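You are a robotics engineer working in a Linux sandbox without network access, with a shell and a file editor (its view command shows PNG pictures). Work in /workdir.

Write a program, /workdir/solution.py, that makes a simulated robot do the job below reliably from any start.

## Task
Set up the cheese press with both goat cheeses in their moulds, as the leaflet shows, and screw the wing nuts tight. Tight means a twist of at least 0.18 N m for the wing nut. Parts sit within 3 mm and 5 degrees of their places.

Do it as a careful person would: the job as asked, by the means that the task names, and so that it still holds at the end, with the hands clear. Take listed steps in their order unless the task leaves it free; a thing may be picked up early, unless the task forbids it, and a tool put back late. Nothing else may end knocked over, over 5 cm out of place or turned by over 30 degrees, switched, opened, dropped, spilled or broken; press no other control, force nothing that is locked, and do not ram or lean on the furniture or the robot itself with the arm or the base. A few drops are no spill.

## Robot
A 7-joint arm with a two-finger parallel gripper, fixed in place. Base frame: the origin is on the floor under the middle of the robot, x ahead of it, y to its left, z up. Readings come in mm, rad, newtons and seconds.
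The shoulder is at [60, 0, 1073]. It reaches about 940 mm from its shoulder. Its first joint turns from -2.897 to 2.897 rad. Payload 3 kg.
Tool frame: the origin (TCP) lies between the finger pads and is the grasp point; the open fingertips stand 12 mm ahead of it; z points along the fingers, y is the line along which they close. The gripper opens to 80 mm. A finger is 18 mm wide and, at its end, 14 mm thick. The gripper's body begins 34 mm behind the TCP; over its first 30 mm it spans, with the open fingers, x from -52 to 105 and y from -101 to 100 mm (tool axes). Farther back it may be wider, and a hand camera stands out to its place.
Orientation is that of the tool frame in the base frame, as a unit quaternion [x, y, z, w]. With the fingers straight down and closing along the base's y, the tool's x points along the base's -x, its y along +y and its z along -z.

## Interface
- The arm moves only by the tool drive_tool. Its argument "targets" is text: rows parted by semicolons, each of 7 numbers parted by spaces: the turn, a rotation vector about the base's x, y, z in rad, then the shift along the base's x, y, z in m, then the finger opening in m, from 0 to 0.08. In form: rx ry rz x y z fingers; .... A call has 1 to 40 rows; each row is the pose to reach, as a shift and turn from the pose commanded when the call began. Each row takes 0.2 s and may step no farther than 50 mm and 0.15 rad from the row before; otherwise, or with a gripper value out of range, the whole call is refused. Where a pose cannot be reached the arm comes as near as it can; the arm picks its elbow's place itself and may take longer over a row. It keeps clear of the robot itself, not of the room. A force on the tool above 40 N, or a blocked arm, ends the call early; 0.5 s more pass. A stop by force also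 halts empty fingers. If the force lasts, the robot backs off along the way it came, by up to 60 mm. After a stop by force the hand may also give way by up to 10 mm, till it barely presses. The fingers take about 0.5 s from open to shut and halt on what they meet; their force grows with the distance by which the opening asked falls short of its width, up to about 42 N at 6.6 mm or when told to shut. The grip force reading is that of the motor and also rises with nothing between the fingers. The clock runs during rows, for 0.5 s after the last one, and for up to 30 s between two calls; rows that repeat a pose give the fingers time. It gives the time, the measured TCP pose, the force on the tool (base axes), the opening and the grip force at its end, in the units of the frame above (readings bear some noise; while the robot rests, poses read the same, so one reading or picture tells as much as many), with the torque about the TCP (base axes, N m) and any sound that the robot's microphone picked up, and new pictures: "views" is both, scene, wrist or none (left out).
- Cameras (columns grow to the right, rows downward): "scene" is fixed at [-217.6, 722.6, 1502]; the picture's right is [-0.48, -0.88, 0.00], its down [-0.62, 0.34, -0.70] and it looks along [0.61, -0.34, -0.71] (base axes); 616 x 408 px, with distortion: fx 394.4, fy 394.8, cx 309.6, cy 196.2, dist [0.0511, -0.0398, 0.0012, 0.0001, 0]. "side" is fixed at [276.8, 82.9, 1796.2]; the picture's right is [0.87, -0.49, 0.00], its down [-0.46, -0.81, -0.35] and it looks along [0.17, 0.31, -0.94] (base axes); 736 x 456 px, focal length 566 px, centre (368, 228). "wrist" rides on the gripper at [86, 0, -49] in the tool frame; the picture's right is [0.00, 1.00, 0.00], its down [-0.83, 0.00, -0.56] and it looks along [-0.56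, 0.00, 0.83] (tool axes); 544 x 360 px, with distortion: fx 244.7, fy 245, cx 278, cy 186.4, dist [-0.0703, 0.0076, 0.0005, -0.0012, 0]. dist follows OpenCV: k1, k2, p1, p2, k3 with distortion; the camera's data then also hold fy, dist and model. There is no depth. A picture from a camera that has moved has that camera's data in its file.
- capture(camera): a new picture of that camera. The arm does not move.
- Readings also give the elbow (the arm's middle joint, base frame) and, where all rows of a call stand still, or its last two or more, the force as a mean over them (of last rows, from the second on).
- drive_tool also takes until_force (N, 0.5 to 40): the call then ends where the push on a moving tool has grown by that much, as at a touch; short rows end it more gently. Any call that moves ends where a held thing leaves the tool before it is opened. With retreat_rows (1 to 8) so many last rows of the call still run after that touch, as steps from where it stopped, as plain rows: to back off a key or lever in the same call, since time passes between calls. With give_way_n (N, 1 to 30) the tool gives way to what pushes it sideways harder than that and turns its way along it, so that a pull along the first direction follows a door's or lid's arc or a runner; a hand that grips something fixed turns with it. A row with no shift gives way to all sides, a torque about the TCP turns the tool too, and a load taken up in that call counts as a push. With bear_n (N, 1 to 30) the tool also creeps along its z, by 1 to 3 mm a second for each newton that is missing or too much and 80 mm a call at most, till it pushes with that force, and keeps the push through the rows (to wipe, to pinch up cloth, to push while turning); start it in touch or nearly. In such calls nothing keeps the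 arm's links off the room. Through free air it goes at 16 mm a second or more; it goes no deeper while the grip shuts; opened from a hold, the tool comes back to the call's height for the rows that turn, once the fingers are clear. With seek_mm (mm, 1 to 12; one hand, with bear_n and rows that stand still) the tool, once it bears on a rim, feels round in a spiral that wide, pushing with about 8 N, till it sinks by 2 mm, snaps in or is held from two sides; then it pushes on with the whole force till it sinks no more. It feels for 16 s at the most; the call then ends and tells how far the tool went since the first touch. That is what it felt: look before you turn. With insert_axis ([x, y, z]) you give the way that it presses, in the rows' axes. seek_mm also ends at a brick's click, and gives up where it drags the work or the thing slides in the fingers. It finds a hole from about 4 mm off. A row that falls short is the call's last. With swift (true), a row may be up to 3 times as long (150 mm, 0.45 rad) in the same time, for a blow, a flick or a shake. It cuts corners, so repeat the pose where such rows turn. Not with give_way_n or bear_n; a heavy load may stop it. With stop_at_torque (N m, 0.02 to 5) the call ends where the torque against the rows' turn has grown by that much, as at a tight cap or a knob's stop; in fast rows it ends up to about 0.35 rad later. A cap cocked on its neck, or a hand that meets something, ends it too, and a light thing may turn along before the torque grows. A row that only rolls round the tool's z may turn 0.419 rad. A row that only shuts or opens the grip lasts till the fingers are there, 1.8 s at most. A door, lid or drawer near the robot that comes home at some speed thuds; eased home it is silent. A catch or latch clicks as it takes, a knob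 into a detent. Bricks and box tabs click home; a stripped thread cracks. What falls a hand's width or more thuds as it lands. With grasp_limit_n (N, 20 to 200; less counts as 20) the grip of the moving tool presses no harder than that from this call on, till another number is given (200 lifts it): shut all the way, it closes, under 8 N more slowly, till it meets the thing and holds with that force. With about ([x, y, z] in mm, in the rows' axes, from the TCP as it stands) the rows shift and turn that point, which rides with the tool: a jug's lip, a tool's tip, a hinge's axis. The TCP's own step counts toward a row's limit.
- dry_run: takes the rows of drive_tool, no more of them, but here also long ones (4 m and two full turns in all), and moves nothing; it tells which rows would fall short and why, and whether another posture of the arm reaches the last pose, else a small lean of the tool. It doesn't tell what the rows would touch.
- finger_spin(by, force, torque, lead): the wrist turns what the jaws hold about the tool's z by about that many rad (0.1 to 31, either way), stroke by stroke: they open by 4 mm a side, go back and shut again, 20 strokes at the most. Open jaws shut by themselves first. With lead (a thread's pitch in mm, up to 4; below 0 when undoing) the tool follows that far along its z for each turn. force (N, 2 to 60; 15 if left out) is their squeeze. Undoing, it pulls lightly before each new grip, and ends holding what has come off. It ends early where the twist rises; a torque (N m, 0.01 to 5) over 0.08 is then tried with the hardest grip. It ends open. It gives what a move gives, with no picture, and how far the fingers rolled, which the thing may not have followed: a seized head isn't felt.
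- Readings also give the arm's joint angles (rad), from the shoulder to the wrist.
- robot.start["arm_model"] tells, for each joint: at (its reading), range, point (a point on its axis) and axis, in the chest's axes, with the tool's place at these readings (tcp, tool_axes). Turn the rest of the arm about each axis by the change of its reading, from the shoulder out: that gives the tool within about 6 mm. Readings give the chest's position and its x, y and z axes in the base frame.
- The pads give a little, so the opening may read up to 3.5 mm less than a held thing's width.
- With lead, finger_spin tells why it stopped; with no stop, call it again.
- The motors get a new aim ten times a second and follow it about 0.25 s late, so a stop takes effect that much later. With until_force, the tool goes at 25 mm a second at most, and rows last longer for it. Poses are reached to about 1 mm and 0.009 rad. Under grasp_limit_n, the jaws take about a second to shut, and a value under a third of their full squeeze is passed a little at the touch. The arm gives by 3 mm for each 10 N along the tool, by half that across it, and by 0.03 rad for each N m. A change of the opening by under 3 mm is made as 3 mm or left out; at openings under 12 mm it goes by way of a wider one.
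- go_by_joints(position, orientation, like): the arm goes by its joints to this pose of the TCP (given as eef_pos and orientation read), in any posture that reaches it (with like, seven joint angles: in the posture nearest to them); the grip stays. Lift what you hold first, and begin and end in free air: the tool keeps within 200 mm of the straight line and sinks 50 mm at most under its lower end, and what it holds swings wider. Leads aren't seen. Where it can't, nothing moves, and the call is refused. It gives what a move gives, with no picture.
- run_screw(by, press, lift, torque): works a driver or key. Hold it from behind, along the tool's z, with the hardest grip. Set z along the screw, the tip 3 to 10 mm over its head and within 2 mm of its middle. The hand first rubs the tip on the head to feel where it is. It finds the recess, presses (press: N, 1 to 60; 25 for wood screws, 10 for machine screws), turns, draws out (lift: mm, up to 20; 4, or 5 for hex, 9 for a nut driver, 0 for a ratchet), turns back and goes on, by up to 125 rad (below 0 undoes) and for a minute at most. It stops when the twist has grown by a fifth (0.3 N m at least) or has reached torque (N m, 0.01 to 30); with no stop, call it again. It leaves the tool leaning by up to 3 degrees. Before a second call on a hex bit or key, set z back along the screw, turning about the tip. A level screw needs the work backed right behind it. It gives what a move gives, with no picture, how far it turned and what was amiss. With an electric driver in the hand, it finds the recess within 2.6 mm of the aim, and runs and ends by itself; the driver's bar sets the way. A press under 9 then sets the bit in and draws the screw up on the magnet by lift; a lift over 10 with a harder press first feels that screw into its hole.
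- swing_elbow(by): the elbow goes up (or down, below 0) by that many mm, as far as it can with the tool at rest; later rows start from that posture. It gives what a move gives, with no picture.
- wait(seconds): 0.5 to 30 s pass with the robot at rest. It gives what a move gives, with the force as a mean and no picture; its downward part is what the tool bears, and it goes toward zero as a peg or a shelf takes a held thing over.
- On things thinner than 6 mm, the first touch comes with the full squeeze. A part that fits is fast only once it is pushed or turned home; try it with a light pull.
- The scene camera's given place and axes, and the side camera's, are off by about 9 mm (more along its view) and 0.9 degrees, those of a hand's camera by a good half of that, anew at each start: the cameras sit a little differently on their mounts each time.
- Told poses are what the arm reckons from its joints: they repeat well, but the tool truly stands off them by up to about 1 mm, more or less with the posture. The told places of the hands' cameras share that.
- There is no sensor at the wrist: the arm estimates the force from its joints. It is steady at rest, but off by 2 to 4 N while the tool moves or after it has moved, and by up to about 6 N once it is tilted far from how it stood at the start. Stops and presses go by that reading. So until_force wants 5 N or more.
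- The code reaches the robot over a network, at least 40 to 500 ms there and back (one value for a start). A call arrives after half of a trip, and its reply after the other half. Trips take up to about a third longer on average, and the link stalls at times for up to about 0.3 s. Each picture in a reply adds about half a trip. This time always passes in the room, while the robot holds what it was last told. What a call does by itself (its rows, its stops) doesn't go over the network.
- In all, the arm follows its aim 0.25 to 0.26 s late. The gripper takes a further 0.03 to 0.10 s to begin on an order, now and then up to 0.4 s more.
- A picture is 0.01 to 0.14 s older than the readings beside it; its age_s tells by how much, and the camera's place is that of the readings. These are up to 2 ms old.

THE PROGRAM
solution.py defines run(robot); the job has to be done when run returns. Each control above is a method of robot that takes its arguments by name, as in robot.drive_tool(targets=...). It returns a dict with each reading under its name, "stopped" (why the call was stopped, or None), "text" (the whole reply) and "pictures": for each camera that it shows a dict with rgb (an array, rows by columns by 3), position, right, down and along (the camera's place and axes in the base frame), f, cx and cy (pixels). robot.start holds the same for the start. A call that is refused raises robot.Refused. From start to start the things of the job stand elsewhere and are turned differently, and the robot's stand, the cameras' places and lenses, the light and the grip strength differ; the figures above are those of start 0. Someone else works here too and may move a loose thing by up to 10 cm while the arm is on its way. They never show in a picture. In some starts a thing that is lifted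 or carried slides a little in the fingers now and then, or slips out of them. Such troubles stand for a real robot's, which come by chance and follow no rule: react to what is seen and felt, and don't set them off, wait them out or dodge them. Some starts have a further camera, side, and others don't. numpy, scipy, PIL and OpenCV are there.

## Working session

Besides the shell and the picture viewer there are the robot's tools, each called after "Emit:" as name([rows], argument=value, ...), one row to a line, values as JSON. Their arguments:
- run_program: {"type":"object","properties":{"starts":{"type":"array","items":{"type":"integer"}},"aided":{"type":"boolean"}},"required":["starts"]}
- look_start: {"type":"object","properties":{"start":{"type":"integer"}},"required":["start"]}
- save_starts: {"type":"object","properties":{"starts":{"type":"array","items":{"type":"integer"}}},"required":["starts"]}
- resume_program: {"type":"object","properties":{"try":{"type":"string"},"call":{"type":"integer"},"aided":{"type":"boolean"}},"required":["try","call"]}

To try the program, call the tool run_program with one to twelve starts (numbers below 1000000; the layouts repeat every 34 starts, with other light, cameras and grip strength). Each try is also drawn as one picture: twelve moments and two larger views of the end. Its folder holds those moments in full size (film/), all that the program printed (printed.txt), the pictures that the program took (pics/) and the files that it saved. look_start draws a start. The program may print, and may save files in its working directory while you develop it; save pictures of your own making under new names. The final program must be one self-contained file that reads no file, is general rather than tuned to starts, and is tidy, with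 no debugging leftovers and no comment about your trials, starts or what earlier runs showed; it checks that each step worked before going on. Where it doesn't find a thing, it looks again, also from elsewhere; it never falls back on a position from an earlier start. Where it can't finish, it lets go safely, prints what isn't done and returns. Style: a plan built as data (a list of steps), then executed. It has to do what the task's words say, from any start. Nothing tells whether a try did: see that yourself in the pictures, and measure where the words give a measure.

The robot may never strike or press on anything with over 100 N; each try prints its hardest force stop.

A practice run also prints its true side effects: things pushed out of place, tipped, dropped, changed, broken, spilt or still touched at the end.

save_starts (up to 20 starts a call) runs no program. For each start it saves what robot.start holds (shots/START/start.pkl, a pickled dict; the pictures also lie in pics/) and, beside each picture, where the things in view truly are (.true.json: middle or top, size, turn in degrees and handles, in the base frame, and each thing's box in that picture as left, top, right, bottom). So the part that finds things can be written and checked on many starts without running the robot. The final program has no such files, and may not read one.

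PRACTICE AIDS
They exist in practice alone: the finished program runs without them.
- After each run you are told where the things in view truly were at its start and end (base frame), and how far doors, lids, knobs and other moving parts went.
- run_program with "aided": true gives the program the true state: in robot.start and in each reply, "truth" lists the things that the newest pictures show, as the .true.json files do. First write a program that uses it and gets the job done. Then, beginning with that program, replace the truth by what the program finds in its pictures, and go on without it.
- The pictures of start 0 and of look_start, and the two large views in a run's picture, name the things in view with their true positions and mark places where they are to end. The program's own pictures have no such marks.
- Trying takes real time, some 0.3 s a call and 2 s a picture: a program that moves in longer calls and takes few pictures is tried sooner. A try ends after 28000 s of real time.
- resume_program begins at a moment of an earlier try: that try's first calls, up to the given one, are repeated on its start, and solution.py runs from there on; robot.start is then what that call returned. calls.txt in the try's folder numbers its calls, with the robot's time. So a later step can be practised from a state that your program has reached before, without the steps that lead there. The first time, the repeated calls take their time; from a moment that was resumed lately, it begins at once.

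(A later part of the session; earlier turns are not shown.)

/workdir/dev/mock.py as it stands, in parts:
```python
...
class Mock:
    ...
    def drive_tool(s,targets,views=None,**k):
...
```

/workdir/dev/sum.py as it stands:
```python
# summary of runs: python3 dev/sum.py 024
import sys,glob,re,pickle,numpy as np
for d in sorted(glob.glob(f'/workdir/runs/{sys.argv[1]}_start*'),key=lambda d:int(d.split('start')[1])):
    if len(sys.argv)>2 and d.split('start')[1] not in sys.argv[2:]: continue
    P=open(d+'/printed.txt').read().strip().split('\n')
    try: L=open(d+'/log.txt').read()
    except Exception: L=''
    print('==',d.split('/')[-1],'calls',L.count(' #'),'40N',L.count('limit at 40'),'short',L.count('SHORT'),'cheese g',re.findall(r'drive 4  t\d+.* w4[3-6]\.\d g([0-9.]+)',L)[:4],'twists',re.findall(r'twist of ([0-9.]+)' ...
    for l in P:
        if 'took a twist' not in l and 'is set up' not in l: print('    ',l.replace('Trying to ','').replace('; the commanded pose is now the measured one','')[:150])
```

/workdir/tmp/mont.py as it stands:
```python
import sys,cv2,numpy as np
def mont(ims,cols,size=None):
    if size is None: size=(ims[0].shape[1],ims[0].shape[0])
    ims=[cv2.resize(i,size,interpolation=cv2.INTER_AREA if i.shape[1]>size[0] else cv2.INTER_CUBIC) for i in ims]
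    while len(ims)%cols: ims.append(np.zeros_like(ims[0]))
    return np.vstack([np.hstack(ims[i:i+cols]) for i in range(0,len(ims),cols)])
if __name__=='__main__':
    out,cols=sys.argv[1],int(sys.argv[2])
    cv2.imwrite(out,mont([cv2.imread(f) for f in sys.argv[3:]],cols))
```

View /workdir/runs/031_start33/film.png

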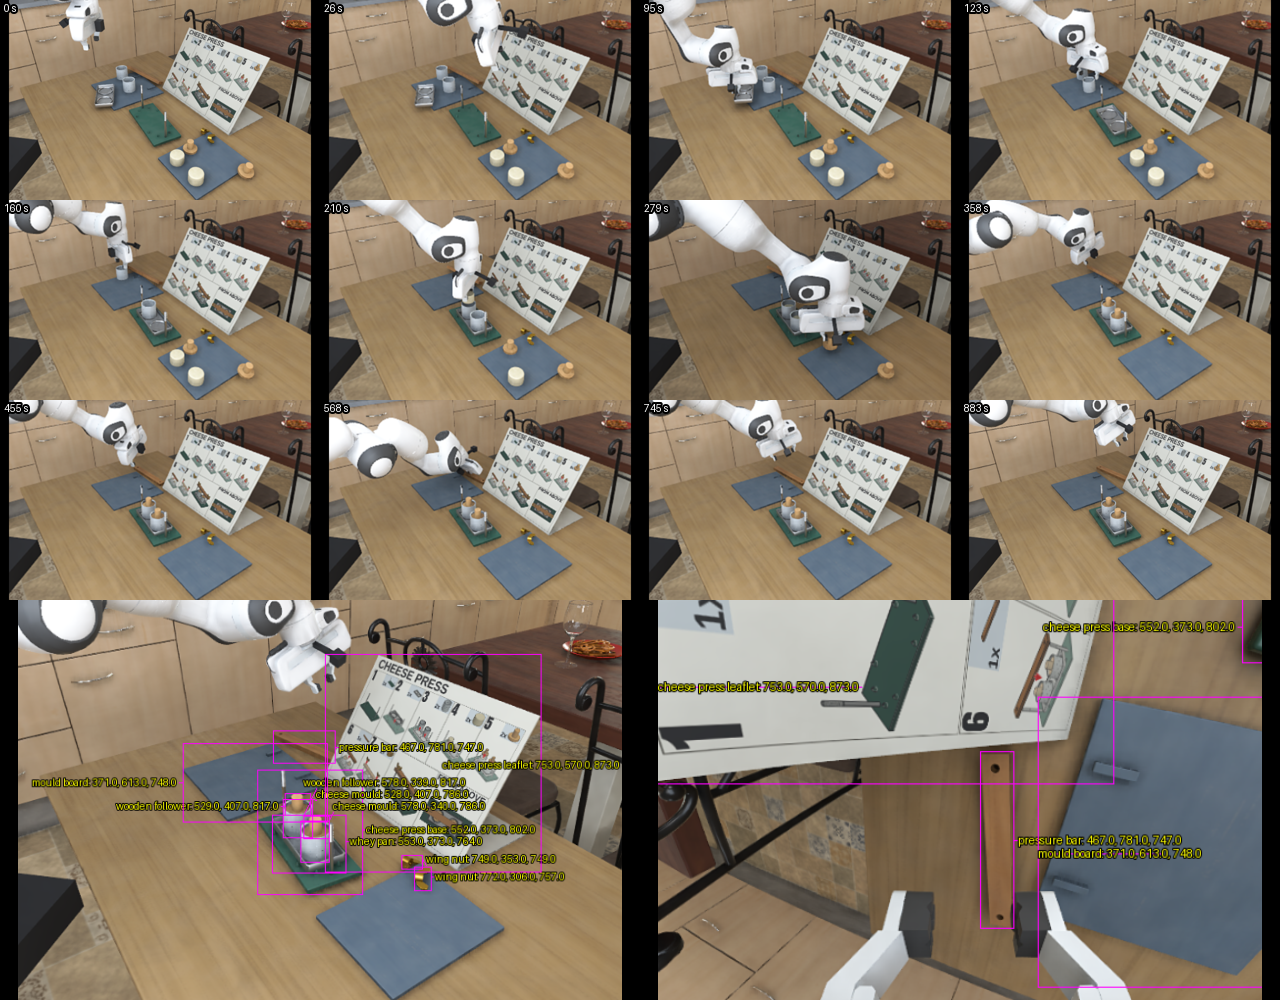

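```bash
cd /workdir && F='s/stopped in row/SR/; s/the force on the tool changed by as much as was asked.*/force/; s/; the commanded.*//'; awk '/STEP lay the bar/{f=1} /STEP set a wing/{f=0} f' runs/031_start53/log.txt | sed "$F" | grep -v "views': 'wrist'} t.*w[78][09]\.\|swing" | cut -c1-170 | head -90
```

```text
 619 STEP lay the bar over the rods call 141
 629 INSPECT bar True q0.82 [464.0 662.0 763.1] d[-0.7 -1.0 1.2] r[-0.5 0.2 -0.0] tilt 1 roll 0 err[-1.0 1.0 0.1] tilt 1.4/0
 635 CHOOSE bar final w30 o44 c2.7  lean 1
 645 #144 drive 30 {'views': 'wrist'} t412 [475.8 651.5 798.1] F[0.4 -1.5 0.2] M-0.08 w44.5 g0.1 q3 0.18 q7 -1.35 
 645 REFIT bar q0.93 d[1.1 -0.6 -0.2] r[-0.3 0.4 0.1] err[0.1 0.4 -0.1] tilt 1.0/0
 646 #145 drive 5 {'until_force': 8} t415 [476.9 651.5 770.9] F[-0.1 -0.1 1.2] M0.04 w44.5 g0.1 q3 0.18 q7 -1.35 
 648 #146 drive 2 {'grasp_limit_n': 200} t416 [476.9 651.5 770.9] F[0.1 0.0 1.3] M0.04 w29.6 g20.6 q3 0.18 q7 -1.35 
 650 #147 drive 5  t418 [476.3 651.4 790.7] F[1.3 0.0 -2.7] M0.02 w29.6 g20.0 q3 0.18 q7 -1.35 
 655 #148 drive 20 {'views': 'wrist'} t420 [485.1 621.5 910.2] F[1.3 -0.9 -1.4] M-0.08 w0.0 g14.2 q3 0.22 q7 -1.38 SR 8: the held thing left the tool
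 655 SETBACK the hand was stopped on its way (SR 8: the held thing left the tool
 655 STEP free the hand call 148
 656 #149 drive 2  t422 [485.6 621.1 910.1] F[2.0 -1.1 -1.0] M0.02 w30.0 g0.1 q3 0.22 q7 -1.38 
 657 #150 drive 2  t423 [485.4 621.2 911.1] F[1.3 -0.7 -1.6] M0.05 w30.0 g0.1 q3 0.22 q7 -1.38 
 657 STEP lay the bar over the rods call 150
 673 REFOUND bar q0.00 [490.6 696.0 745.9] tilt 2 roll 0
 687 INSPECT bar True q0.80 [490.2 696.3 746.0] d[-0.4 0.2 0.1] r[-0.6 0.1 -0.3] tilt 1 roll -0 err[-0.8 2.3 -1.0] tilt 1.2/0
 696 INSPECT bar True q0.82 [490.2 696.2 746.0] d[0.0 -0.1 -0.0] r[-0.0 0.2 -0.1] tilt 1 roll -0 err[-0.8 2.2 -1.0] tilt 1.0/0
 710 NOCHOICE bar
 727 #158 drive 39 {'views': 'wrist'} t474 [388.6 792.1 787.9] F[1.8 -1.1 -1.0] M0.14 w0.0 g15.6 q3 0.28 q7 -2.12 
 727 REFIT bar q0.84 d[0.5 -1.0 0.5] r[-0.1 0.4 0.1] err[-0.3 1.2 -0.5] tilt 0.7/0
 728 #159 drive 5 {'until_force': 8} t476 [389.3 793.6 758.3] F[1.6 0.0 0.5] M0.10 w0.0 g15.7 q3 0.28 q7 -2.14 
 733 #160 drive 17 {'until_force': 12} t480 [432.1 751.0 758.6] F[-0.1 0.8 -1.3] M0.04 w0.0 g15.5 q3 0.24 q7 -2.10 
 733 #161 drive 1  t481 [429.8 753.8 758.9] F[1.6 -0.3 -1.7] M0.23 w0.0 g15.7 q3 0.24 q7 -2.10 
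 735 #162 drive 5  t483 [429.1 753.6 803.8] F[0.6 0.0 -2.8] M-0.01 w0.0 g16.4 q3 0.27 q7 -2.12 
 745 INSPECT bar True q0.82 [528.0 661.6 744.8] d[2.1 2.0 -1.7] r[1.9 -1.1 1.0] tilt 3 roll 1 err[0.0 1.6 -2.2] tilt 2.9/0
 758 NOCHOICE bar
 774 #165 drive 34 {'views': 'wrist'} t514 [427.7 759.6 788.7] F[0.6 -0.5 -0.6] M-0.06 w0.0 g15.5 q3 0.42 q7 -2.49 
 776 REFIT bar q0.70 d[-0.6 -0.4 1.1] r[-0.7 0.6 0.1] err[-0.5 1.3 -1.1] tilt 2.0/0
 777 #168 drive 5 {'until_force': 8} t518 [428.6 759.0 757.1] F[0.5 0.8 -1.2] M-0.16 w0.0 g15.4 q3 0.24 q7 -2.56 
 782 #169 drive 17 {'until_force': 12} t522 [471.5 716.7 757.1] F[1.1 1.9 0.3] M-0.03 w0.0 g16.2 q3 0.25 q7 -2.59 
 782 #170 drive 1  t522 [467.6 719.5 756.9] F[1.7 0.0 -1.4] M-0.01 w0.0 g15.7 q3 0.25 q7 -2.59 
 784 #171 drive 5  t524 [468.7 719.7 802.0] F[1.0 0.0 -0.9] M-0.09 w0.0 g15.1 q3 0.27 q7 -2.59 
 793 INSPECT bar True q0.72 [565.2 624.7 747.2] d[1.5 -0.7 1.3] r[-1.6 0.9 -0.1] tilt 0 roll 0 err[-0.8 0.7 0.2] tilt 0.2/0
 805 NOCHOICE bar
 820 #174 drive 18 {'views': 'wrist'} t551 [465.6 722.6 789.4] F[1.1 -0.8 -0.9] M0.10 w0.0 g14.8 q3 0.26 q7 -2.58 
 820 REFIT bar q0.87 d[0.0 -0.0 -0.0] r[-0.1 0.0 -0.0] err[-0.7 0.7 0.2] tilt 0.1/0
 821 #175 drive 6 {'until_force': 8} t554 [464.9 722.1 757.7] F[0.6 -0.1 0.1] M0.01 w0.0 g14.6 q3 0.25 q7 -2.58 
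 825 #176 drive 17 {'until_force': 12} t558 [507.7 679.6 757.2] F[0.8 0.2 -2.5] M0.00 w0.0 g14.9 q3 0.23 q7 -2.64 
 826 #177 drive 1  t559 [505.2 683.2 757.5] F[0.7 -2.1 -3.0] M0.04 w0.0 g14.7 q3 0.23 q7 -2.64 
 827 #178 drive 5  t560 [504.4 682.4 802.6] F[0.6 -0.3 -2.3] M0.02 w0.0 g14.7 q3 0.25 q7 -2.64 
 838 INSPECT bar True q0.77 [602.4 589.0 747.2] d[1.8 -0.2 -0.0] r[0.2 -0.2 0.1] tilt 0 roll 0 err[-0.6 1.0 0.2] tilt 0.3/0
 848 NOCHOICE bar
 861 #183 drive 17 {'views': 'wrist'} t587 [503.3 687.0 789.1] F[0.7 -1.0 -2.3] M0.16 w0.0 g15.8 q3 -0.44 q7 0.04 
 864 REFIT bar q0.76 d[0.1 -0.2 -0.4] r[-0.0 -0.2 0.1] err[-0.4 0.9 -0.2] tilt 0.4/0
 865 #187 drive 6 {'until_force': 8} t592 [503.3 686.3 757.1] F[-0.5 -2.2 -0.7] M0.09 w0.0 g15.6 q3 -0.11 q7 0.22 
 868 #188 drive 16 {'until_force': 12} t596 [545.2 643.7 756.9] F[0.6 1.1 1.0] M-0.07 w0.0 g15.6 q3 -0.09 q7 0.13 
 869 #189 drive 1  t597 [542.4 647.0 757.5] F[1.8 0.8 -0.6] M-0.03 w0.0 g15.7 q3 -0.09 q7 0.14 
 870 #190 drive 5  t599 [542.0 646.4 801.6] F[0.0 0.1 -2.1] M0.04 w0.0 g15.8 q3 -0.09 q7 0.14 
 884 INSPECT bar True q0.83 [639.5 552.0 745.6] d[1.3 -1.2 -1.2] r[0.3 -0.3 -0.2] tilt 1 roll 0 err[0.5 1.0 -1.4] tilt 0.8/0
 893 NOCHOICE bar
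 908 #195 drive 25 {'views': 'wrist'} t628 [638.9 550.8 787.5] F[0.5 0.6 -0.7] M0.06 w0.0 g15.3 q3 -0.16 q7 -0.49 
 909 REFIT bar q0.84 d[-0.5 0.2 1.0] r[-0.1 0.4 0.2] err[0.1 1.2 -0.4] tilt 0.5/0
 910 #196 drive 4 {'until_force': 8} t630 [639.2 550.8 768.8] F[0.2 0.3 1.2] M0.02 w0.0 g16.0 q3 -0.16 q7 -0.49 
 912 #197 drive 17 {'until_force': 6} t632 [639.3 550.8 769.0] F[0.3 0.0 -0.2] M-0.01 w0.0 g15.5 q3 -0.15 q7 -0.48 SR 8: force
 914 #198 drive 6  t634 [639.4 551.0 768.8] F[-0.9 -0.5 4.4] M-0.07 w0.0 g15.5 q3 -0.15 q7 -0.49 
 920 #199 drive 17 {'until_force': 12} t638 [654.7 492.9 768.7] F[3.0 0.3 4.6] M0.03 w0.0 g15.7 q3 -0.12 q7 -0.59 
 921 #200 drive 1  t639 [654.4 492.7 769.3] F[2.0 -0.7 -0.1] M-0.03 w0.0 g15.6 q3 -0.12 q7 -0.59 
 922 #201 drive 5  t641 [654.8 492.5 815.5] F[0.6 0.1 -2.1] M-0.08 w0.0 g15.7 q3 -0.14 q7 -0.58 
 933 INSPECT bar True q0.89 [653.6 509.0 747.1] d[1.7 4.9 0.5] r[0.0 -0.4 -0.6] tilt 1 roll -0 err[-0.4 1.0 0.1] tilt 0.7/0
 949 NOCHOICE bar
 977 #207 drive 39 {'views': 'wrist'} t679 [651.9 507.9 788.9] F[-0.6 0.2 -0.1] M0.07 w0.0 g16.3 q3 0.40 q7 -2.50 
 979 REFIT bar q0.62 d[0.1 0.1 -0.4] r[-0.3 0.4 0.1] err[-0.2 1.2 -0.3] tilt 0.2/0
 980 #210 drive 4 {'until_force': 8} t682 [652.4 507.7 770.8] F[-0.4 -1.9 0.1] M0.11 w0.0 g15.6 q3 0.25 q7 -2.59 
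 983 #211 drive 17 {'until_force': 6} t685 [652.4 508.1 769.4] F[-0.5 -2.4 0.6] M0.12 w0.0 g15.9 q3 0.25 q7 -2.59 SR 8: force
 986 #212 drive 6  t687 [652.6 508.3 769.4] F[-1.6 -3.8 5.8] M0.14 w0.0 g16.1 q3 0.25 q7 -2.59 
 992 #213 drive 17 {'until_force': 12} t691 [610.7 467.0 769.4] F[3.5 3.0 2.4] M-0.03 w0.0 g15.9 q3 0.18 q7 -2.47 
 993 #214 drive 1  t692 [609.7 465.4 769.8] F[2.7 1.3 -2.4] M-0.06 w0.0 g15.6 q3 0.19 q7 -2.47 
 994 #215 drive 5  t693 [609.7 465.4 815.7] F[-0.3 0.0 -3.3] M-0.02 w0.0 g15.6 q3 0.24 q7 -2.50 
 994 SETBACK the bar does not stay in its place
 994 STEP free the hand call 215
 995 #216 drive 2  t695 [609.7 465.5 815.7] F[-0.3 0.1 -3.3] M-0.02 w30.0 g0.1 q3 0.24 q7 -2.50 
 997 #217 drive 6  t697 [609.9 465.6 876.0] F[0.8 0.9 -1.9] M-0.02 w30.0 g0.1 q3 0.31 q7 -2.55 
 997 STEP lay the bar over the rods call 217
1009 INSPECT bar True q0.80 [619.9 476.6 746.8] d[0.4 1.7 0.1] r[-0.2 0.3 -2.2] tilt 0 roll 0 err[-0.1 0.6 -0.2] tilt 0.1/0
1012 CHOOSE bar final w30 o44 c4.9  lean 0
1022 #220 drive 23 {'views': 'wrist'} t716 [580.0 520.6 779.8] F[-0.6 0.2 0.0] M-0.14 w43.8 g0.1 q3 -0.31 q7 1.43 
1022 REFIT bar q0.82 d[-0.5 0.4 0.0] r[0.1 -0.2 0.1] err[-0.7 1.0 -0.2] tilt 0.2/0
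1024 #221 drive 5 {'until_force': 8} t718 [578.8 520.9 755.3] F[1.5 -0.8 -0.4] M0.04 w43.8 g0.1 q3 -0.31 q7 1.44 
1026 #222 drive 2 {'grasp_limit_n': 200} t720 [578.7 520.9 755.4] F[1.5 -0.9 -0.3] M0.04 w29.6 g20.7 q3 -0.31 q7 1.44 
1028 #223 drive 5  t721 [579.0 521.0 775.7] F[-0.5 -0.3 -1.5] M-0.02 w29.6 g19.7 q3 -0.35 q7 1.43 
1043 #224 drive 37 {'views': 'wrist'} t730 [607.4 324.3 860.8] F[0.3 0.8 -0.7] M-0.05 w29.6 g19.6 q3 0.10 q7 -1.84 
1043 EXAM q0.80 d[0.7 -0.6 -0.6] r[0.1 0.2 0.3]
1043 REFIT base q0.74 d[-0.4 0.4 -0.0] r[0.0 0.0 -0.1] err[-0.3 1.4 0.0] tilt 0.1/0
1046 #225 drive 1  t731 [606.6 325.4 860.3] F[1.0 -3.3 -2.0] M-0.21 w29.6 g19.7 q3 0.11 q7 -1.85 
1051 #226 drive 11 {'until_force': 8.0} t734 [606.7 325.8 852.1] F[1.2 0.3 2.0] M0.01 w29.6 g20.2 q3 0.11 q7 -1.85 SR 10: force
1051 LETGO gap 0.7 lean 0
1053 #227 drive 2  t735 [606.7 325.7 852.0] F[1.0 0.9 0.8] M0.02 w40.6 g0.1 q3 0.11 q7 -1.85 
1055 #228 drive 5 {'views': 'wrist'} t737 [606.3 326.0 896.4] F[-0.5 1.0 -3.1] M0.06 w40.6 g0.0 q3 0.12 q7 -1.85 
1055 REFIT bar q0.93 d[-0.1 0.6 0.0] r[0.0 0.1 0.3] err[-0.3 1.0 0.0] tilt 0.1/0
1055 SEATED bar 0 True q0.80 [-0.4 0.4 0.0] tilt 0.1
```

```bash
cd /workdir && F='s/stopped in row/SR/; s/the force on the tool changed by as much as was asked.*/force/; s/; the commanded.*//'; grep -n -B12 -A4 "limit at 40" runs/031_start4/log.txt | sed "$F" | cut -c1-230; echo ------; awk '/STEP put a cheese into the left/{f=1} /STEP put a cheese into the right/{f=0} f' runs/031_start23/log.txt | sed "$F" | grep -v "views': 'wrist'} t.*w[78][09]\.\|swing" | cut -c1-170 | head -50; echo -----;  awk '/STEP put a cheese into the left/{f=1} /STEP free/{f=0} f' runs/031_start4/log.txt | sed "$F" | grep -v "views': 'wrist'} t.*w[78][09]\.\|swing" | cut -c1-170 | head -12
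```

```text
241- 723 #155 drive 1  t482 [596.8 -431.9 781.0] F[1.1 0.2 -1.2] M0.21 w12.5 g19.6 q3 -0.24 q7 -0.58 
242- 727 #156 drive 11 {'until_force': 8.0} t484 [596.0 -431.7 772.4] F[0.1 0.3 1.2] M0.18 w12.5 g20.0 q3 -0.23 q7 -0.57 SR 10: force
243- 727 LETGO gap -0.1 lean 5
244- 728 #157 drive 2  t486 [596.0 -431.7 772.4] F[0.4 0.2 0.9] M0.18 w23.7 g0.0 q3 -0.23 q7 -0.57 
245- 730 #158 drive 5 {'views': 'wrist'} t487 [596.1 -431.8 817.3] F[0.3 -0.9 0.9] M0.35 w23.7 g0.1 q3 -0.25 q7 -0.57 
246- 732 #159 drive 4 {'views': 'wrist'} t489 [605.9 -428.1 829.1] F[-0.6 2.3 2.5] M0.01 w80.0 g0.1 q3 -0.17 q7 -0.79 
247- 736 #160 drive 13 {'views': 'wrist'} t493 [622.0 -438.8 824.6] F[-0.1 1.4 0.8] M0.35 w80.0 g0.0 q3 0.02 q7 -1.73 
248- 737 INSPECT nut True q0.83 [600.5 -427.7 757.1] d[-0.8 0.0 -0.4] r[0.3 0.3 -1.7] tilt 90 roll -17 err[-0.5 1.3 0.1] tilt 89.8/90
249- 739 CHOOSE nut final w45 o65 c4.5  lean 0
250- 744 #161 drive 8 {'views': 'wrist'} t498 [602.3 -420.2 792.5] F[-0.2 1.0 0.9] M0.09 w65.0 g0.1 q3 0.07 q7 -2.01 
251- 744 REFIT nut q0.82 d[0.1 -0.0 0.0] r[-0.1 0.2 0.0] err[-0.5 1.3 0.0] tilt 89.9/90
252- 746 #162 drive 5 {'until_force': 8} t501 [603.1 -419.1 763.1] F[0.9 0.4 1.2] M0.08 w65.0 g0.0 q3 0.07 q7 -2.00 
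253: 748 #163 drive 15 {'until_force': 6} t503 [602.7 -419.6 760.0] F[-0.2 1.1 1.6] M0.20 w65.0 g0.0 q3 0.07 q7 -2.00 SR 10: the force on the tool passed its limit at 40 N (the readings are from after the stop)
254- 749 #164 drive 2  t504 [601.9 -419.5 760.5] F[-0.1 1.5 1.8] M0.14 w65.0 g0.1 q3 0.07 q7 -2.00 
255- 750 #165 drive 2 {'grasp_limit_n': 200} t506 [602.0 -419.5 760.5] F[-0.2 1.6 1.7] M0.14 w43.8 g20.2 q3 0.07 q7 -2.00 
256- 753 #166 drive 5  t508 [601.5 -419.3 780.4] F[2.1 -1.2 -0.6] M0.06 w43.8 g19.7 q3 0.07 q7 -2.00 
257- 759 #167 drive 23 {'views': 'wrist'} t513 [600.5 -318.2 908.0] F[0.6 -2.8 1.0] M0.36 w0.0 g16.2 q3 0.45 q7 -2.29 SR 18: the held thing left the tool
------
 371 STEP put a cheese into the left mould call 56
 380 INSPECT cheese True q0.97 [506.1 -180.7 764.1] d[-0.1 0.5 -0.5] r[-0.5 -0.5 10.4] tilt 0 roll 0 err[0.1 -0.7 -0.9] tilt 0.4/0
 383 CHOOSE cheese final w46 o60 c1.0  lean 0
 391 #59 drive 29 {'views': 'wrist'} t209 [505.2 -180.6 807.7] F[0.7 1.9 0.1] M0.03 w59.8 g0.2 q3 -0.38 q7 -0.25 
 395 REFIT cheese q0.94 d[0.2 -0.1 0.3] r[-0.0 -0.6 -2.7] err[0.1 -0.9 -0.7] tilt 0.9/0
 397 #64 drive 5 {'until_force': 8} t216 [506.4 -180.5 779.7] F[0.2 0.6 -0.8] M-0.03 w59.8 g0.1 q3 -0.30 q7 -0.27 
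 399 #65 drive 4  t218 [506.4 -180.4 779.7] F[0.2 0.9 -0.7] M-0.03 w45.2 g9.0 q3 -0.30 q7 -0.27 
 401 #66 drive 5  t220 [506.0 -179.9 799.0] F[1.0 1.1 -2.4] M-0.17 w45.2 g8.7 q3 -0.35 q7 -0.23 
 405 #67 drive 15 {'views': 'wrist'} t222 [494.3 -172.3 870.7] F[2.2 2.1 -1.7] M-0.31 w42.6 g0.1 q3 -0.50 q7 -0.04 SR 3: the held thing left the tool
 405 SETBACK the hand was stopped on its way (SR 3: the held thing left the tool
 405 STEP free the hand call 67
 406 #68 drive 2  t223 [494.5 -172.4 870.6] F[2.3 2.0 -1.6] M-0.31 w51.5 g0.1 q3 -0.50 q7 -0.04 
 407 #69 drive 3  t225 [494.6 -172.3 890.1] F[0.2 0.7 -1.0] M-0.39 w51.5 g0.2 q3 -0.52 q7 0.01 
 407 STEP put a cheese into the left mould call 69
 422 REFOUND cheese q0.00 [508.4 -181.1 764.5] tilt 1 roll 1
 429 INSPECT cheese True q0.95 [508.2 -180.9 764.2] d[-0.3 0.4 -0.4] r[0.6 0.2 -6.5] tilt 1 roll 0 err[0.2 -0.9 -0.8] tilt 0.5/0
 437 INSPECT cheese True q0.96 [662.8 -175.0 764.2] d[-1.0 0.2 -0.5] r[-0.8 0.2 8.8] tilt 1 roll 1 err[-0.2 -1.0 -0.8] tilt 0.5/0
 439 CHOOSE cheese final w46 o60 c1.0  lean 1
 445 #77 drive 13 {'views': 'wrist'} t259 [662.4 -174.6 808.4] F[-0.3 2.2 -1.0] M-0.14 w61.5 g0.1 q3 -0.17 q7 -0.81 
 445 REFIT cheese q0.95 d[0.1 0.0 0.2] r[0.1 -0.3 0.2] err[-0.2 -1.1 -0.6] tilt 0.6/0
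 447 #78 drive 5 {'until_force': 8} t262 [662.9 -174.8 779.5] F[-1.3 2.3 -1.8] M-0.12 w61.5 g0.1 q3 -0.15 q7 -0.82 
 449 #79 drive 4  t263 [663.0 -174.7 779.7] F[-1.1 2.3 -1.7] M-0.12 w45.4 g6.3 q3 -0.15 q7 -0.82 
 451 #80 drive 5  t265 [662.9 -174.2 799.0] F[-2.3 2.3 -2.4] M-0.36 w43.5 g0.0 q3 -0.16 q7 -0.81 SR 5: the held thing left the tool
 451 SETBACK the cheese did not come up with the hand
 451 STEP free the hand call 80
 452 #81 drive 2  t266 [662.9 -174.2 799.0] F[-2.1 2.6 -2.5] M-0.27 w52.5 g0.2 q3 -0.16 q7 -0.81 
 454 #82 drive 6  t268 [663.0 -174.7 858.7] F[0.8 0.0 -1.7] M-0.26 w52.5 g0.0 q3 -0.18 q7 -0.79 
 454 STEP put a cheese into the left mould call 82
 468 REFOUND cheese q0.00 [663.5 -175.7 764.8] tilt 1 roll -0
 476 INSPECT cheese True q0.95 [663.5 -175.5 764.0] d[-0.3 0.3 -0.7] r[0.5 0.9 -22.5] tilt 0 roll -0 err[0.5 -0.5 -1.0] tilt 0.4/0
 484 INSPECT cheese True q0.95 [508.5 -180.8 764.4] d[0.4 -0.2 0.3] r[-1.0 -0.5 -11.1] tilt 1 roll 1 err[0.5 -0.8 -0.6] tilt 1.0/0
 486 CHOOSE cheese final w46 o60 c1.0  lean 1
 491 #92 drive 10 {'views': 'wrist'} t304 [508.5 -180.0 807.8] F[-0.5 0.6 -1.3] M0.03 w61.5 g0.0 q3 -0.14 q7 -0.09 
 491 REFIT cheese q0.94 d[0.0 0.2 0.1] r[0.7 -0.2 3.0] err[0.4 -0.9 -0.5] tilt 0.3/0
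 493 #93 drive 5 {'until_force': 8} t306 [508.5 -180.8 780.0] F[-0.8 2.9 -1.4] M-0.09 w61.5 g0.0 q3 -0.09 q7 -0.18 
 495 #94 drive 4  t308 [508.5 -180.8 780.1] F[-0.9 2.8 -1.5] M-0.08 w45.4 g6.0 q3 -0.09 q7 -0.18 
 497 #95 drive 5  t310 [508.9 -179.8 799.6] F[0.2 1.0 -3.0] M-0.15 w45.4 g6.0 q3 -0.11 q7 -0.17 
 504 #96 drive 15 {'views': 'wrist'} t315 [536.4 159.8 854.6] F[1.1 3.1 -1.9] M-0.14 w45.4 g6.1 q3 0.15 q7 1.49 
 504 EXAM q0.95 d[-0.3 -0.5 -0.4] r[-0.1 -0.6 -0.3]
 504 REFIT mould q0.75 d[-0.8 0.7 -0.5] r[-0.4 -0.4 0.2] err[-0.6 -0.0 0.3] tilt 0.8/0
 506 #97 drive 1  t316 [536.9 161.1 855.3] F[1.7 1.2 -1.4] M-0.15 w45.4 g6.7 q3 0.16 q7 1.49 
 510 #98 drive 8 {'until_force': 6.0} t319 [536.8 161.9 828.4] F[-0.9 0.9 -1.3] M0.08 w45.4 g6.7 q3 0.15 q7 1.50 
 510 LETGO gap 33.1 lean 1
 511 #99 drive 2  t320 [536.8 161.9 828.3] F[-0.9 0.9 -0.7] M0.08 w56.4 g0.0 q3 0.15 q7 1.50 
 513 #100 drive 5 {'views': 'wrist'} t322 [536.2 161.5 873.3] F[1.2 0.6 -2.3] M-0.19 w56.4 g0.2 q3 0.16 q7 1.48 
 513 REFIT cheese q0.77 d[-0.3 -0.4 0.0] r[0.5 -1.9 0.0] err[0.2 0.8 0.0] tilt 2.0/0
 513 SEATED cheese -1 True q0.95 [0.6 -0.9 0.0] tilt 2.0
-----
 368 STEP put a cheese into the left mould call 52
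 375 INSPECT cheese True q0.96 [569.1 -484.5 764.9] d[0.7 -0.1 -0.5] r[-0.6 0.2 7.8] tilt 0 roll 0 err[0.1 0.5 -0.1] tilt 0.2/0
 377 CHOOSE cheese final w46 o60 c1.0  lean 0
 383 #55 drive 19 {'views': 'wrist'} t199 [569.6 -484.3 808.2] F[0.1 1.9 1.1] M0.14 w59.8 g0.1 q3 -0.18 q7 -1.29 
 383 REFIT cheese q0.96 d[0.1 -0.0 0.2] r[0.1 -0.3 -0.0] err[0.1 0.4 0.1] tilt 0.2/0
 385 #56 drive 5 {'until_force': 8} t201 [569.0 -485.0 779.5] F[0.7 1.3 1.3] M0.30 w59.8 g0.0 q3 -0.18 q7 -1.32 
 387 #57 drive 4  t203 [569.2 -485.0 779.8] F[0.8 1.2 1.4] M0.31 w45.4 g3.9 q3 -0.18 q7 -1.32 
 388 #58 drive 5  t204 [569.3 -484.7 800.4] F[1.0 0.4 -0.3] M0.12 w43.8 g0.0 q3 -0.19 q7 -1.32 SR 5: the held thing left the tool
 388 SETBACK the cheese did not come up with the hand
 391 STEP put a cheese into the left mould call 60
 406 REFOUND cheese q0.00 [568.9 -484.6 765.2] tilt 1 roll -1
 415 INSPECT cheese True q0.95 [569.0 -484.7 764.7] d[0.1 -0.2 -0.5] r[-0.1 0.1 2.4] tilt 1 roll -1 err[0.0 1.3 -0.3] tilt 0.7/0
```

```bash
cd /workdir && sed -n 1,80p dev/lib.py; for r in 024 026 031; do python3 dev/sum.py $r | grep '^==' | cut -c1-140; done
```

```text
import sys,pickle,glob,time; sys.path[:0]=['/workdir/dev','/workdir/tmp']
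exec(compile(''.join(open(f).read() for f in sorted(glob.glob('/workdir/src/[a-y]_*.py'))),'all','exec'))
from mont import mont
np.set_printoptions(precision=3,suppress=True,linewidth=200)
def draw(things,view,s=4,crop=None,others=(),r=1):
    im=cv2.resize(view.rgb[...,::-1].astype(np.uint8),None,fx=s,fy=s,interpolation=cv2.INTER_CUBIC); al=[]
    for t in things:
        c=Contour(t,view,others); al.append(c.uv)
        for u in (c.uv+.5)*s-.5: cv2.circle(im,(int(round(u[0])),int(round(u[1]))),r,(0,0,255),-1)
    if crop:
        al=np.vstack(al)
        if len(al)==0: return im[:100,:100]*0
        c=(al.min(0)+al.max(0))/2*s; h=int((al.max(0)-al.min(0)).max()*s/2+crop*s)
        im=cv2.getRectSubPix(im,(2*h,2*h),tuple(map(float,c)))
    return im
def dataset(f,GT={}):
    if not GT: GT.update(pickle.load(open('/workdir/tmp/gt.pkl','rb')))
    D=pickle.load(open(f,'rb')); M=Mount(); M.error=Pose().nudged(GT[f][0])
    return [View(p,M,80) for n,p,t in D],[Thing(k,Pose(R,p)) for k,R,p,q,t in GT[f][1]],M
FILES=sorted(glob.glob('/workdir/runs/00[56]_start*/data.pkl'))
def loadtape(d):
    f=open(f'/workdir/runs/{d}/tape.pkl','rb'); T=pickle.load(f)
    if isinstance(T,list): return T
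    T=[T]
    while True:
        try: T.append(pickle.load(f))
        except Exception: return T
_vi=View.__init__
def _vi2(s,p,*a): _vi(s,p,*a); s.rgb=np.asarray(p['rgb'])
View.__init__=_vi2
def replay(d,n,calls=None):
    """things, palette, views of a traced run at the state saved at call n"""
    T=loadtape(d); S=pickle.load(open(f'/workdir/runs/{d}/state_{n}.pkl','rb'))
    M=Mount(); M.error=Pose(*S['mount']); P=Palette(); P.green=S['green']; P.tints=dict(P.TINTS,table=(S['tints']['table'][0],P.TINTS['table'][1]))
    V={i:View(T[i][2]['pictures']['wrist'],M,T[i][2].get('grip_width') or T[i-1][2].get('grip_width',80)) for i in (calls or range(1,n+1)) if 'wrist' in (T[i][2].get('pictures') or {})}
    th=[]
    for k,R,p,q,_ in S['things']:
        t=Thing(k,Pose(R,p)); t.quality=q; th.append(t)
    return th,P,V,T
class Tape:
    """replays a traced run's replies"""
    class Refused(Exception): pass
    def __init__(s,d): s.T=loadtape(d); s.start=s.T[0][2]; s.n=0
    def __getattr__(s,name):
        def call(**k):
            s.n+=1; assert s.T[s.n][0]==name,(s.n,name); return s.T[s.n][2]
        return call
== 024_start0 calls 296 40N 0 short 0 cheese g ['6.1', '8.8'] twists ['0.48', '0.51'] DONE
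== 024_start4 calls 287 40N 0 short 0 cheese g ['3.9', '3.2', '5.2'] twists [] NOT DONE
== 024_start7 calls 282 40N 0 short 0 cheese g ['3.7', '5.1'] twists ['0.42', '0.45'] DONE
== 024_start10 calls 39 40N 0 short 0 cheese g [] twists [] NOT DONE
== 024_start12 calls 291 40N 0 short 0 cheese g ['6.7', '5.3'] twists ['0.42', '0.50'] DONE
== 024_start13 calls 271 40N 0 short 0 cheese g ['5.2', '8.5'] twists ['0.45', '0.42'] DONE
== 024_start14 calls 305 40N 0 short 0 cheese g ['9.0', '8.6'] twists ['0.42', '0.45'] DONE
== 024_start15 calls 294 40N 0 short 0 cheese g ['8.5', '7.3'] twists ['0.42', '0.46'] DONE
== 024_start16 calls 300 40N 0 short 0 cheese g ['7.7', '7.1'] twists ['0.42', '0.46'] DONE
== 024_start17 calls 287 40N 0 short 0 cheese g ['7.9', '8.8'] twists ['0.43', '0.44'] DONE
== 024_start18 calls 336 40N 0 short 0 cheese g ['8.6', '8.8', '7.1'] twists ['0.48', '0.53'] DONE
== 024_start21 calls 322 40N 0 short 0 cheese g ['5.9', '6.6'] twists ['0.49', '0.52'] DONE
== 026_start11 calls 336 40N 0 short 0 cheese g ['6.1', '9.2'] twists ['0.42', '0.45'] DONE
== 026_start22 calls 295 40N 0 short 0 cheese g ['5.8', '4.6', '6.1'] twists ['0.42', '0.46'] DONE
== 026_start23 calls 179 40N 0 short 0 cheese g ['9.3', '7.2'] twists [] NOT DONE
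== 026_start24 calls 124 40N 0 short 0 cheese g ['9.3', '7.2', '5.7'] twists [] NOT DONE
== 026_start25 calls 284 40N 0 short 0 cheese g ['9.2', '8.1'] twists ['0.42', '0.58'] DONE
== 026_start26 calls 288 40N 0 short 0 cheese g ['6.7', '7.4'] twists ['0.43', '0.58'] DONE
== 026_start27 calls 290 40N 0 short 0 cheese g ['5.9', '6.0'] twists ['0.69', '0.42'] DONE
== 026_start28 calls 235 40N 0 short 0 cheese g ['6.8', '6.1'] twists [] NOT DONE
== 026_start30 calls 349 40N 0 short 0 cheese g ['4.5', '6.0', '5.3'] twists ['0.46', '0.49'] DONE
== 026_start31 calls 386 40N 0 short 0 cheese g ['7.8', '7.6', '7.2'] twists ['0.45', '0.51'] DONE
== 026_start32 calls 278 40N 0 short 0 cheese g ['9.8', '8.9'] twists ['0.57', '0.43'] DONE
== 026_start33 calls 143 40N 0 short 0 cheese g ['5.6', '4.6'] twists [] NOT DONE
== 031_start4 calls 325 40N 1 short 0 cheese g ['3.9', '4.2', '4.8'] twists ['0.44', '0.45'] DONE
== 031_start6 calls 291 40N 0 short 0 cheese g ['8.8', '3.3'] twists ['0.47', '0.45'] DONE
== 031_start10 calls 273 40N 0 short 0 cheese g ['4.1', '4.4'] twists ['0.44', '0.51'] DONE
== 031_start23 calls 335 40N 0 short 0 cheese g ['9.0', '6.3', '6.0', '8.4'] twists ['0.42', '0.42'] DONE
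== 031_start24 calls 251 40N 0 short 0 cheese g ['4.8', '5.3'] twists ['0.44', '0.42'] DONE
== 031_start28 calls 268 40N 0 short 0 cheese g ['7.3', '5.0'] twists ['0.42', '0.45'] DONE
== 031_start33 calls 244 40N 0 short 0 cheese g ['5.6', '6.6'] twists [] NOT DONE
== 031_start42 calls 322 40N 0 short 0 cheese g ['6.4', '6.2'] twists ['0.43', '0.44'] DONE
== 031_start43 calls 314 40N 0 short 0 cheese g ['3.9', '2.7'] twists ['0.69', '0.43'] DONE
== 031_start53 calls 422 40N 0 short 0 cheese g ['4.5', '2.9'] twists ['0.47', '0.42'] DONE
```

```bash
cd /workdir && ls runs | tr '\n' ' ' | cut -c1-900; echo; ls dev tmp/*.py | tr '\n' ' '; for d in runs/02[123]_*; do echo "== $d"; head -c 1500 $d/printed.txt; done
```

```text
003_start0 004_start24 005_start4 005_start6 006_start11 006_start13 006_start18 006_start19 006_start20 006_start26 006_start29 006_start31 006_start33 006_start7 006_start8 006_start9 007_start0 008_start0 009_start0 010_start0 011_start0 012_start0 013_start0 014_start0 015_start0 016_start0 017_start0 018_start0 019_start1 019_start2 019_start3 019_start5 020_start11 020_start19 020_start20 020_start29 020_start33 020_start6 020_start8 020_start9 021_start0 022_start29 023_start29 024_start0 024_start10 024_start12 024_start13 024_start14 024_start15 024_start16 024_start17 024_start18 024_start21 024_start4 024_start7 025_start33 026_start11 026_start22 026_start23 026_start24 026_start25 026_start26 026_start27 026_start28 026_start30 026_start31 026_start32 026_start33 027_start23 028_start33 029_start23 030_start33 031_start10 031_start23 031_start24 031_start28 031_start33 031_s

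tmp/b1.py tmp/b2.py tmp/b3.py tmp/b4.py tmp/b5.py tmp/b6.py tmp/col.py tmp/col2.py tmp/e1.py tmp/e2.py tmp/e3.py tmp/e4.py tmp/e5.py tmp/f1.py tmp/f2.py tmp/h1.py tmp/h2.py tmp/h3.py tmp/h4.py tmp/m1.py tmp/m2.py tmp/m3.py tmp/m4.py tmp/main.py tmp/mont.py tmp/n1.py tmp/n2.py tmp/p1.py tmp/p2.py tmp/p3.py tmp/p4.py tmp/q1.py tmp/q2.py tmp/tr.py tmp/v1.py tmp/v2.py tmp/v3.py tmp/v4.py tmp/v5.py tmp/v6.py tmp/w1.py tmp/xlib.py tmp/z1.py  dev: ba.py collect.py cover.py dbg.py dims.py dims2.py ed.py exp1.py exp2.py exp3.py exp4.py exp5.py exp6.py exp7.py exp8.py exp9.py full.py gt.py handfit.py lib.py mock.py ortho.py rest.py sum.py trace.py == runs/021_start0
pred [-0.37  0.16  0.19  2.2  -0.04  0.78  1.6 ] real [-0.34  0.17  0.16  2.19 -0.04  0.79  1.6 ]
pred [-0.52 -0.13  0.04  2.57  0.01  0.7  -2.97] real [-0.45 -0.13 -0.03  2.57 -0.01  0.7  -2.96]
pred [-0.69 -0.36  0.74  2.71  0.36  0.73  1.13] real [-0.78 -0.39  0.82  2.71  0.42  0.75  1.09]
time_s: 21.7
eef_pos: [449.8, -0.5, 949.5]
orientation: [0.641, 0.768, -0.001, 0.0]
wrist_force: [1.2, -1.4, -0.4]
moment: [0.16, 0.3, 0.02]
grip_width: 80.1
gripper_force: 0.1
joint angles: [-0.648,  1.3000000000000007
[-0.65 -0.35  0.69  2.72  0.33  0.73  1.15] [[ 0.   -0.28  0.    2.72 -0.    0.69  1.4 ]] [54.2, 70.0, 1391.9] [54.1, 89.9, 1387.1] [449.8, -0.5, 949.5]
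time_s: 23.2
eef_pos: [450.0, -0.6, 950.0]
orientation: [0.641, 0.767, -0.001, 0.0]
wrist_force: [1.7, -1.1, -0.7]
moment: [0.04, 0.34, 0.02]
grip_width: 80.1
gripper_force: 0.1
joint angles: [-0.367, 2.8000000000000007 [-0.37 -0.3   0.39  2.72  0.17  0.7   1.27]
{'stopped': None, 'text': 'would fall short: row 2 (row 2: the arm is stretched; short by 488.0 mm and 0.0 rad; no clear posture reaches the last pose from here)', 'would fall short': 'row 2 (row 2: the arm is stretched; short by 488.0 mm and 0.0 rad; no clear posture reaches the last pose from here)', 'truth': [{'name': 'cheese press base', 'centre': [511.0, 395.0, 802.0], 'size': [240.0, 110.0, 124.0], 'yaw': -42.0, 'tilt': 0, 'foot_top_z': [740.0, 863.0]}, {'name': 'whey pan', 'centre': [197.0, 634.0, 757.0], 'size': [166.0, 78.0, 18.0], 'yaw': -74.0, 'tilt': == runs/022_start29
free [(50, 'w50.3 g0.1'), (49.5, 'w49.3 g0.1'), (49, 'w49.3 g0.1'), (48.5, 'w48.7 g0.0'), (48, 'w48.0 g0.1'), (48, 'w47.9 g0.1'), (48, 'w47.9 g0.0')]
46.4 w46.9 g0.0 | w46.1 g0.1 | w46.1 g0.0 | w46.8 g0.0 | w46.8 g0.1
46.0 w45.6 g0.1 | w45.6 g0.1 | w46.3 g0.0 | w46.3 g0.0 | w46.3 g0.0
45.7 w45.9 g0.1 | w45.9 g0.2 | w45.9 g0.1 | w45.9 g0.0 | w45.9 g0.1
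45.4 w45.9 g0.2 | w45.9 g0.1 | w45.9 g0.0 | w45.9 g0.0 | w45.9 g0.0
45.1 w45.2 g0.7 | w45.3 g0.3 | w45.3 g0.4 | w45.3 g0.1 | w45.4 g0.1
44.8 w45.3 g0.5 | w45.2 g0.3 | w45.3 g0.7 | w45.3 g0.0 | w45.3 g0.0
44.5 w45.0 g2.0 | w45.0 g3.1 | w44.0 g26.2S | w45.0 g2.7 | w44.0 g26.3S
44.2 w45.0 g2.3 | w45.0 g2.9 | w45.0 g2.7 | w45.0 g2.3 | w45.0 g2.9
limit20 w45.2 g0.4 | w45.0 g2.3 | w45.0 g2.4 | w44.8 g5.6 | w44.8 g5.5 | w44.5 g10.5
shut20 w49.5 g0.0w44.2 g18.7 | w50.2 g0.1w44.3 g18.7
ease from shut w44.0 g26.8 | w45.0 g2.4 | w45.0 g3.0
== runs/023_start29
A 44.6 45.1/2 45.0/2 45.1/1 45.1/3 44.0/26S 44.0/26S 44.0/26S 44.0/26S 44.0/26S 45.0/2 44.0/26S 44.1/26S
A 44.2 45.0/2 45.0/2 45.0/3 45.0/3 45.0/3 45.0/2 45.0/3 44.0/27S 45.0/3 45.0/3 45.0/2 45.0/3
A 43.8 44.9/4 44.8/6 44.8/6 44.8/6 44.8/6 44.8/6 44.8/6 44.8/6 44.8/5 44.8/6 44.8/6 44.8/6
A 43.4 44.7/7 44.7/8 44.7/8 44.7/8 44.7/8 44.7/8 44.7/7 44.7/8 44.7/8 44.7/8 44.7/8 44.7/8
B 44.6 45.6/0 46.1/0 46.1/0 46.2/0 46.3/0 46.3/0 44.1/26S 44.1/26S 46.1/0 46.1/0
B 44.2 44.9/5 44.9/5 45.9/0 45.0/4 44.9/6 45.9/0 45.0/3 44.9/4 44.9/4 44.9/4
B 43.8 44.9/6 44.8/6 45.0/4 44.9/6 44.9/6 44.9/5 44.9/6 44.8/5 44.9/5 44.9/6
B 43.4 44.9/5 44.9/6 44.9/6 44.9/5 44.9/5 44.9/4 44.9/6 44.9/5 44.9/6 44.9/5
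C 44.6 45.1/2 45.1/3 45.1/2 45.1/3 45.1/3 45.1/3 45.0/2 44.0/26S 45.0/3 45.0/3
C 44.2 45.0/3 45.0/2 45.0/3 45.0/3 45.0/4 45.0/4 45.0/3 45.1/2 45.1/2 44.0/27S
C 43.8 44.9/5 44.8/6 44.9/6 44.9/6 44.9/6 45.0/4 45.0/4 44.9/5 44.9/5 45.0/5
D 44.6 44.3/26 44.1/26S 44.1/26S 44.3/26 44.1/25S 44.1/25S 44.1/26S 44.1/26S 44.2/26 44.1/26S
D 44.2 45.1/3 45.1/2 45.1/2 45.1/3 45.1/2 45.1/2 45.1/3 45.1/3 45.1/3 45.1/3
D 43.8 44.9/5 44.9/6 44.7/10 44.7/11 44.9/6 44.9/6 44.9/5 45.0/6 44.9/6 44.9/6
```

```bash
cd /workdir && grep -n -A9 "STEP put a cheese into the left" runs/031_start32/log.txt 2>/dev/null | head -1; grep -A12 "STEP put a cheese into the left" runs/031_start10/log.txt | cut -c1-150; cat > solution.py <<'E'
def run(robot):
    def go(rows, **k):
        r = robot.drive_tool(targets=";".join(rows), **k); print(r["grip_width"], r["gripper_force"], r["stopped"], r.get("sound"))
    go(["0 0 0 0 0 0 0"] * 10, grasp_limit_n=200)
    go(["0 0 0 0 0 0 0.06"] * 3)
    go(["0 0 0 0 0 0.02 0.06", "0 0 0 0 0 0.04 0.06", "0 0 0 0 0 0.04 0.06"], views="wrist")
E
```

```text
 380 STEP put a cheese into the left mould call 54
 383 #55 drive 9 {'views': 'wrist'} t180 [558.5 -238.1 836.0] F[-0.6 -0.3 1.2] M0.14 w79.9 g0.0 q3 -0.14 q7 -1.46 
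 387 #56 drive 17 {'views': 'wrist'} t184 [559.2 -242.6 836.6] F[-0.2 0.2 -0.4] M0.07 w79.9 g0.1 q3 -0.46 q7 0.09 
 388 #57 swing  {'by': 200} t185 [559.5 -242.2 836.6] F[0.5 -0.1 -0.9] M0.28 w79.9 g0.0 q3 -0.20 q7 0.23 
 389 INSPECT cheese True q0.97 [555.8 -240.4 764.5] d[-0.4 0.2 0.3] r[-0.7 -0.3 -5.0] tilt 0 roll 0 err[-0.2 -0.4 -0.5] tilt 0.2/0
 394 CHOOSE cheese final w46 o60 c1.0  lean 0
 400 #59 drive 21 {'views': 'wrist'} t194 [556.0 -240.5 807.9] F[0.7 0.2 -0.5] M0.16 w61.7 g0.0 q3 0.15 q7 -1.64 
 400 REFIT cheese q0.96 d[-0.0 0.1 0.1] r[0.3 -0.0 -0.5] err[-0.3 -0.3 -0.4] tilt 0.1/0
 402 #60 drive 5 {'until_force': 8} t196 [555.5 -240.2 779.1] F[1.1 0.1 1.7] M0.19 w61.7 g0.0 q3 0.14 q7 -1.63 
 404 #61 drive 4  t198 [555.5 -240.2 779.2] F[1.2 -0.2 1.7] M0.19 w45.4 g4.1 q3 0.14 q7 -1.63 
 406 #62 drive 5  t199 [555.8 -240.0 799.8] F[0.2 -0.5 -0.9] M0.01 w45.4 g3.9 q3 0.15 q7 -1.64 
 416 #63 drive 25 {'views': 'wrist'} t205 [599.5 16.6 851.9] F[0.4 -0.3 -0.2] M0.08 w45.3 g3.7 q3 0.08 q7 1.14 
 416 EXAM q0.97 d[-0.1 0.3 -0.1] r[0.3 0.7 0.2]
```

Emit:
resume_program(try="031_start10", call=61, aided=true)

```text
start 10: the program ran to its end; ended at 203 s after 3 calls; force stops 0; side effects: none; picture: runs/032_start10/film.png
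truly, at the start (base frame, mm): cheese press base middle [596.0, -26.0, 802.0], turned -92.0 degrees; whey pan middle [521.0, 257.0, 757.0], turned -65.0 degrees; cheese mould middle [679.0, 333.0, 775.0], turned 1.0 degrees; fresh goat cheese middle [556.0, -240.0, 765.0], turned -90.0 degrees; wooden follower middle [627.0, -224.0, 768.0], turned -112.0 degrees; cheese mould middle [669.0, 225.0, 775.0], turned -48.0 degrees; fresh goat cheese middle [703.0, -232.0, 765.0], turned 92.0 degrees; wooden follower middle [639.0, -330.0, 768.0], turned -90.0 degrees; pressure bar middle [736.0, 255.0, 763.0], turned -90.0 degrees; wing nut middle [709.0, -337.0, 757.0], turned 171.0 degrees; wing nut middle [510.0, -392.0, 749.0], turned 133.0 degrees; mould board middle [641.0, 255.0, 748.0], turned -90.0 degrees; cheese press leaflet middle [883.0, -3.0, 873.0], turned -91.0 degrees; curd board middle [631.0, -285.0, 744.0], turned -90.0 degrees
truly, at the end (base frame, mm): cheese press base middle [596.0, -26.0, 802.0], turned -92.0 degrees; whey pan middle [597.0, -26.0, 764.0], turned -92.0 degrees; cheese mould middle [595.0, -68.0, 786.0], turned -54.0 degrees; fresh goat cheese middle [556.0, -240.0, 765.0], turned -90.0 degrees; wooden follower middle [627.0, -224.0, 768.0], turned -112.0 degrees; cheese mould middle [598.0, 17.0, 786.0], turned -141.0 degrees; fresh goat cheese middle [703.0, -232.0, 765.0], turned 92.0 degrees; wooden follower middle [639.0, -330.0, 768.0], turned -90.0 degrees; pressure bar middle [736.0, 255.0, 763.0], turned -90.0 degrees; wing nut middle [707.0, -336.0, 757.0], turned 171.0 degrees; wing nut middle [510.0, -392.0, 749.0], turned 133.0 degrees; curd board middle [631.0, -285.0, 744.0], turned -90.0 degrees; cheese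 press leaflet middle [883.0, -3.0, 873.0], turned -91.0 degrees
44.3 27.0 None None
60.3 0.1 None None
60.3 0.0 None None
```

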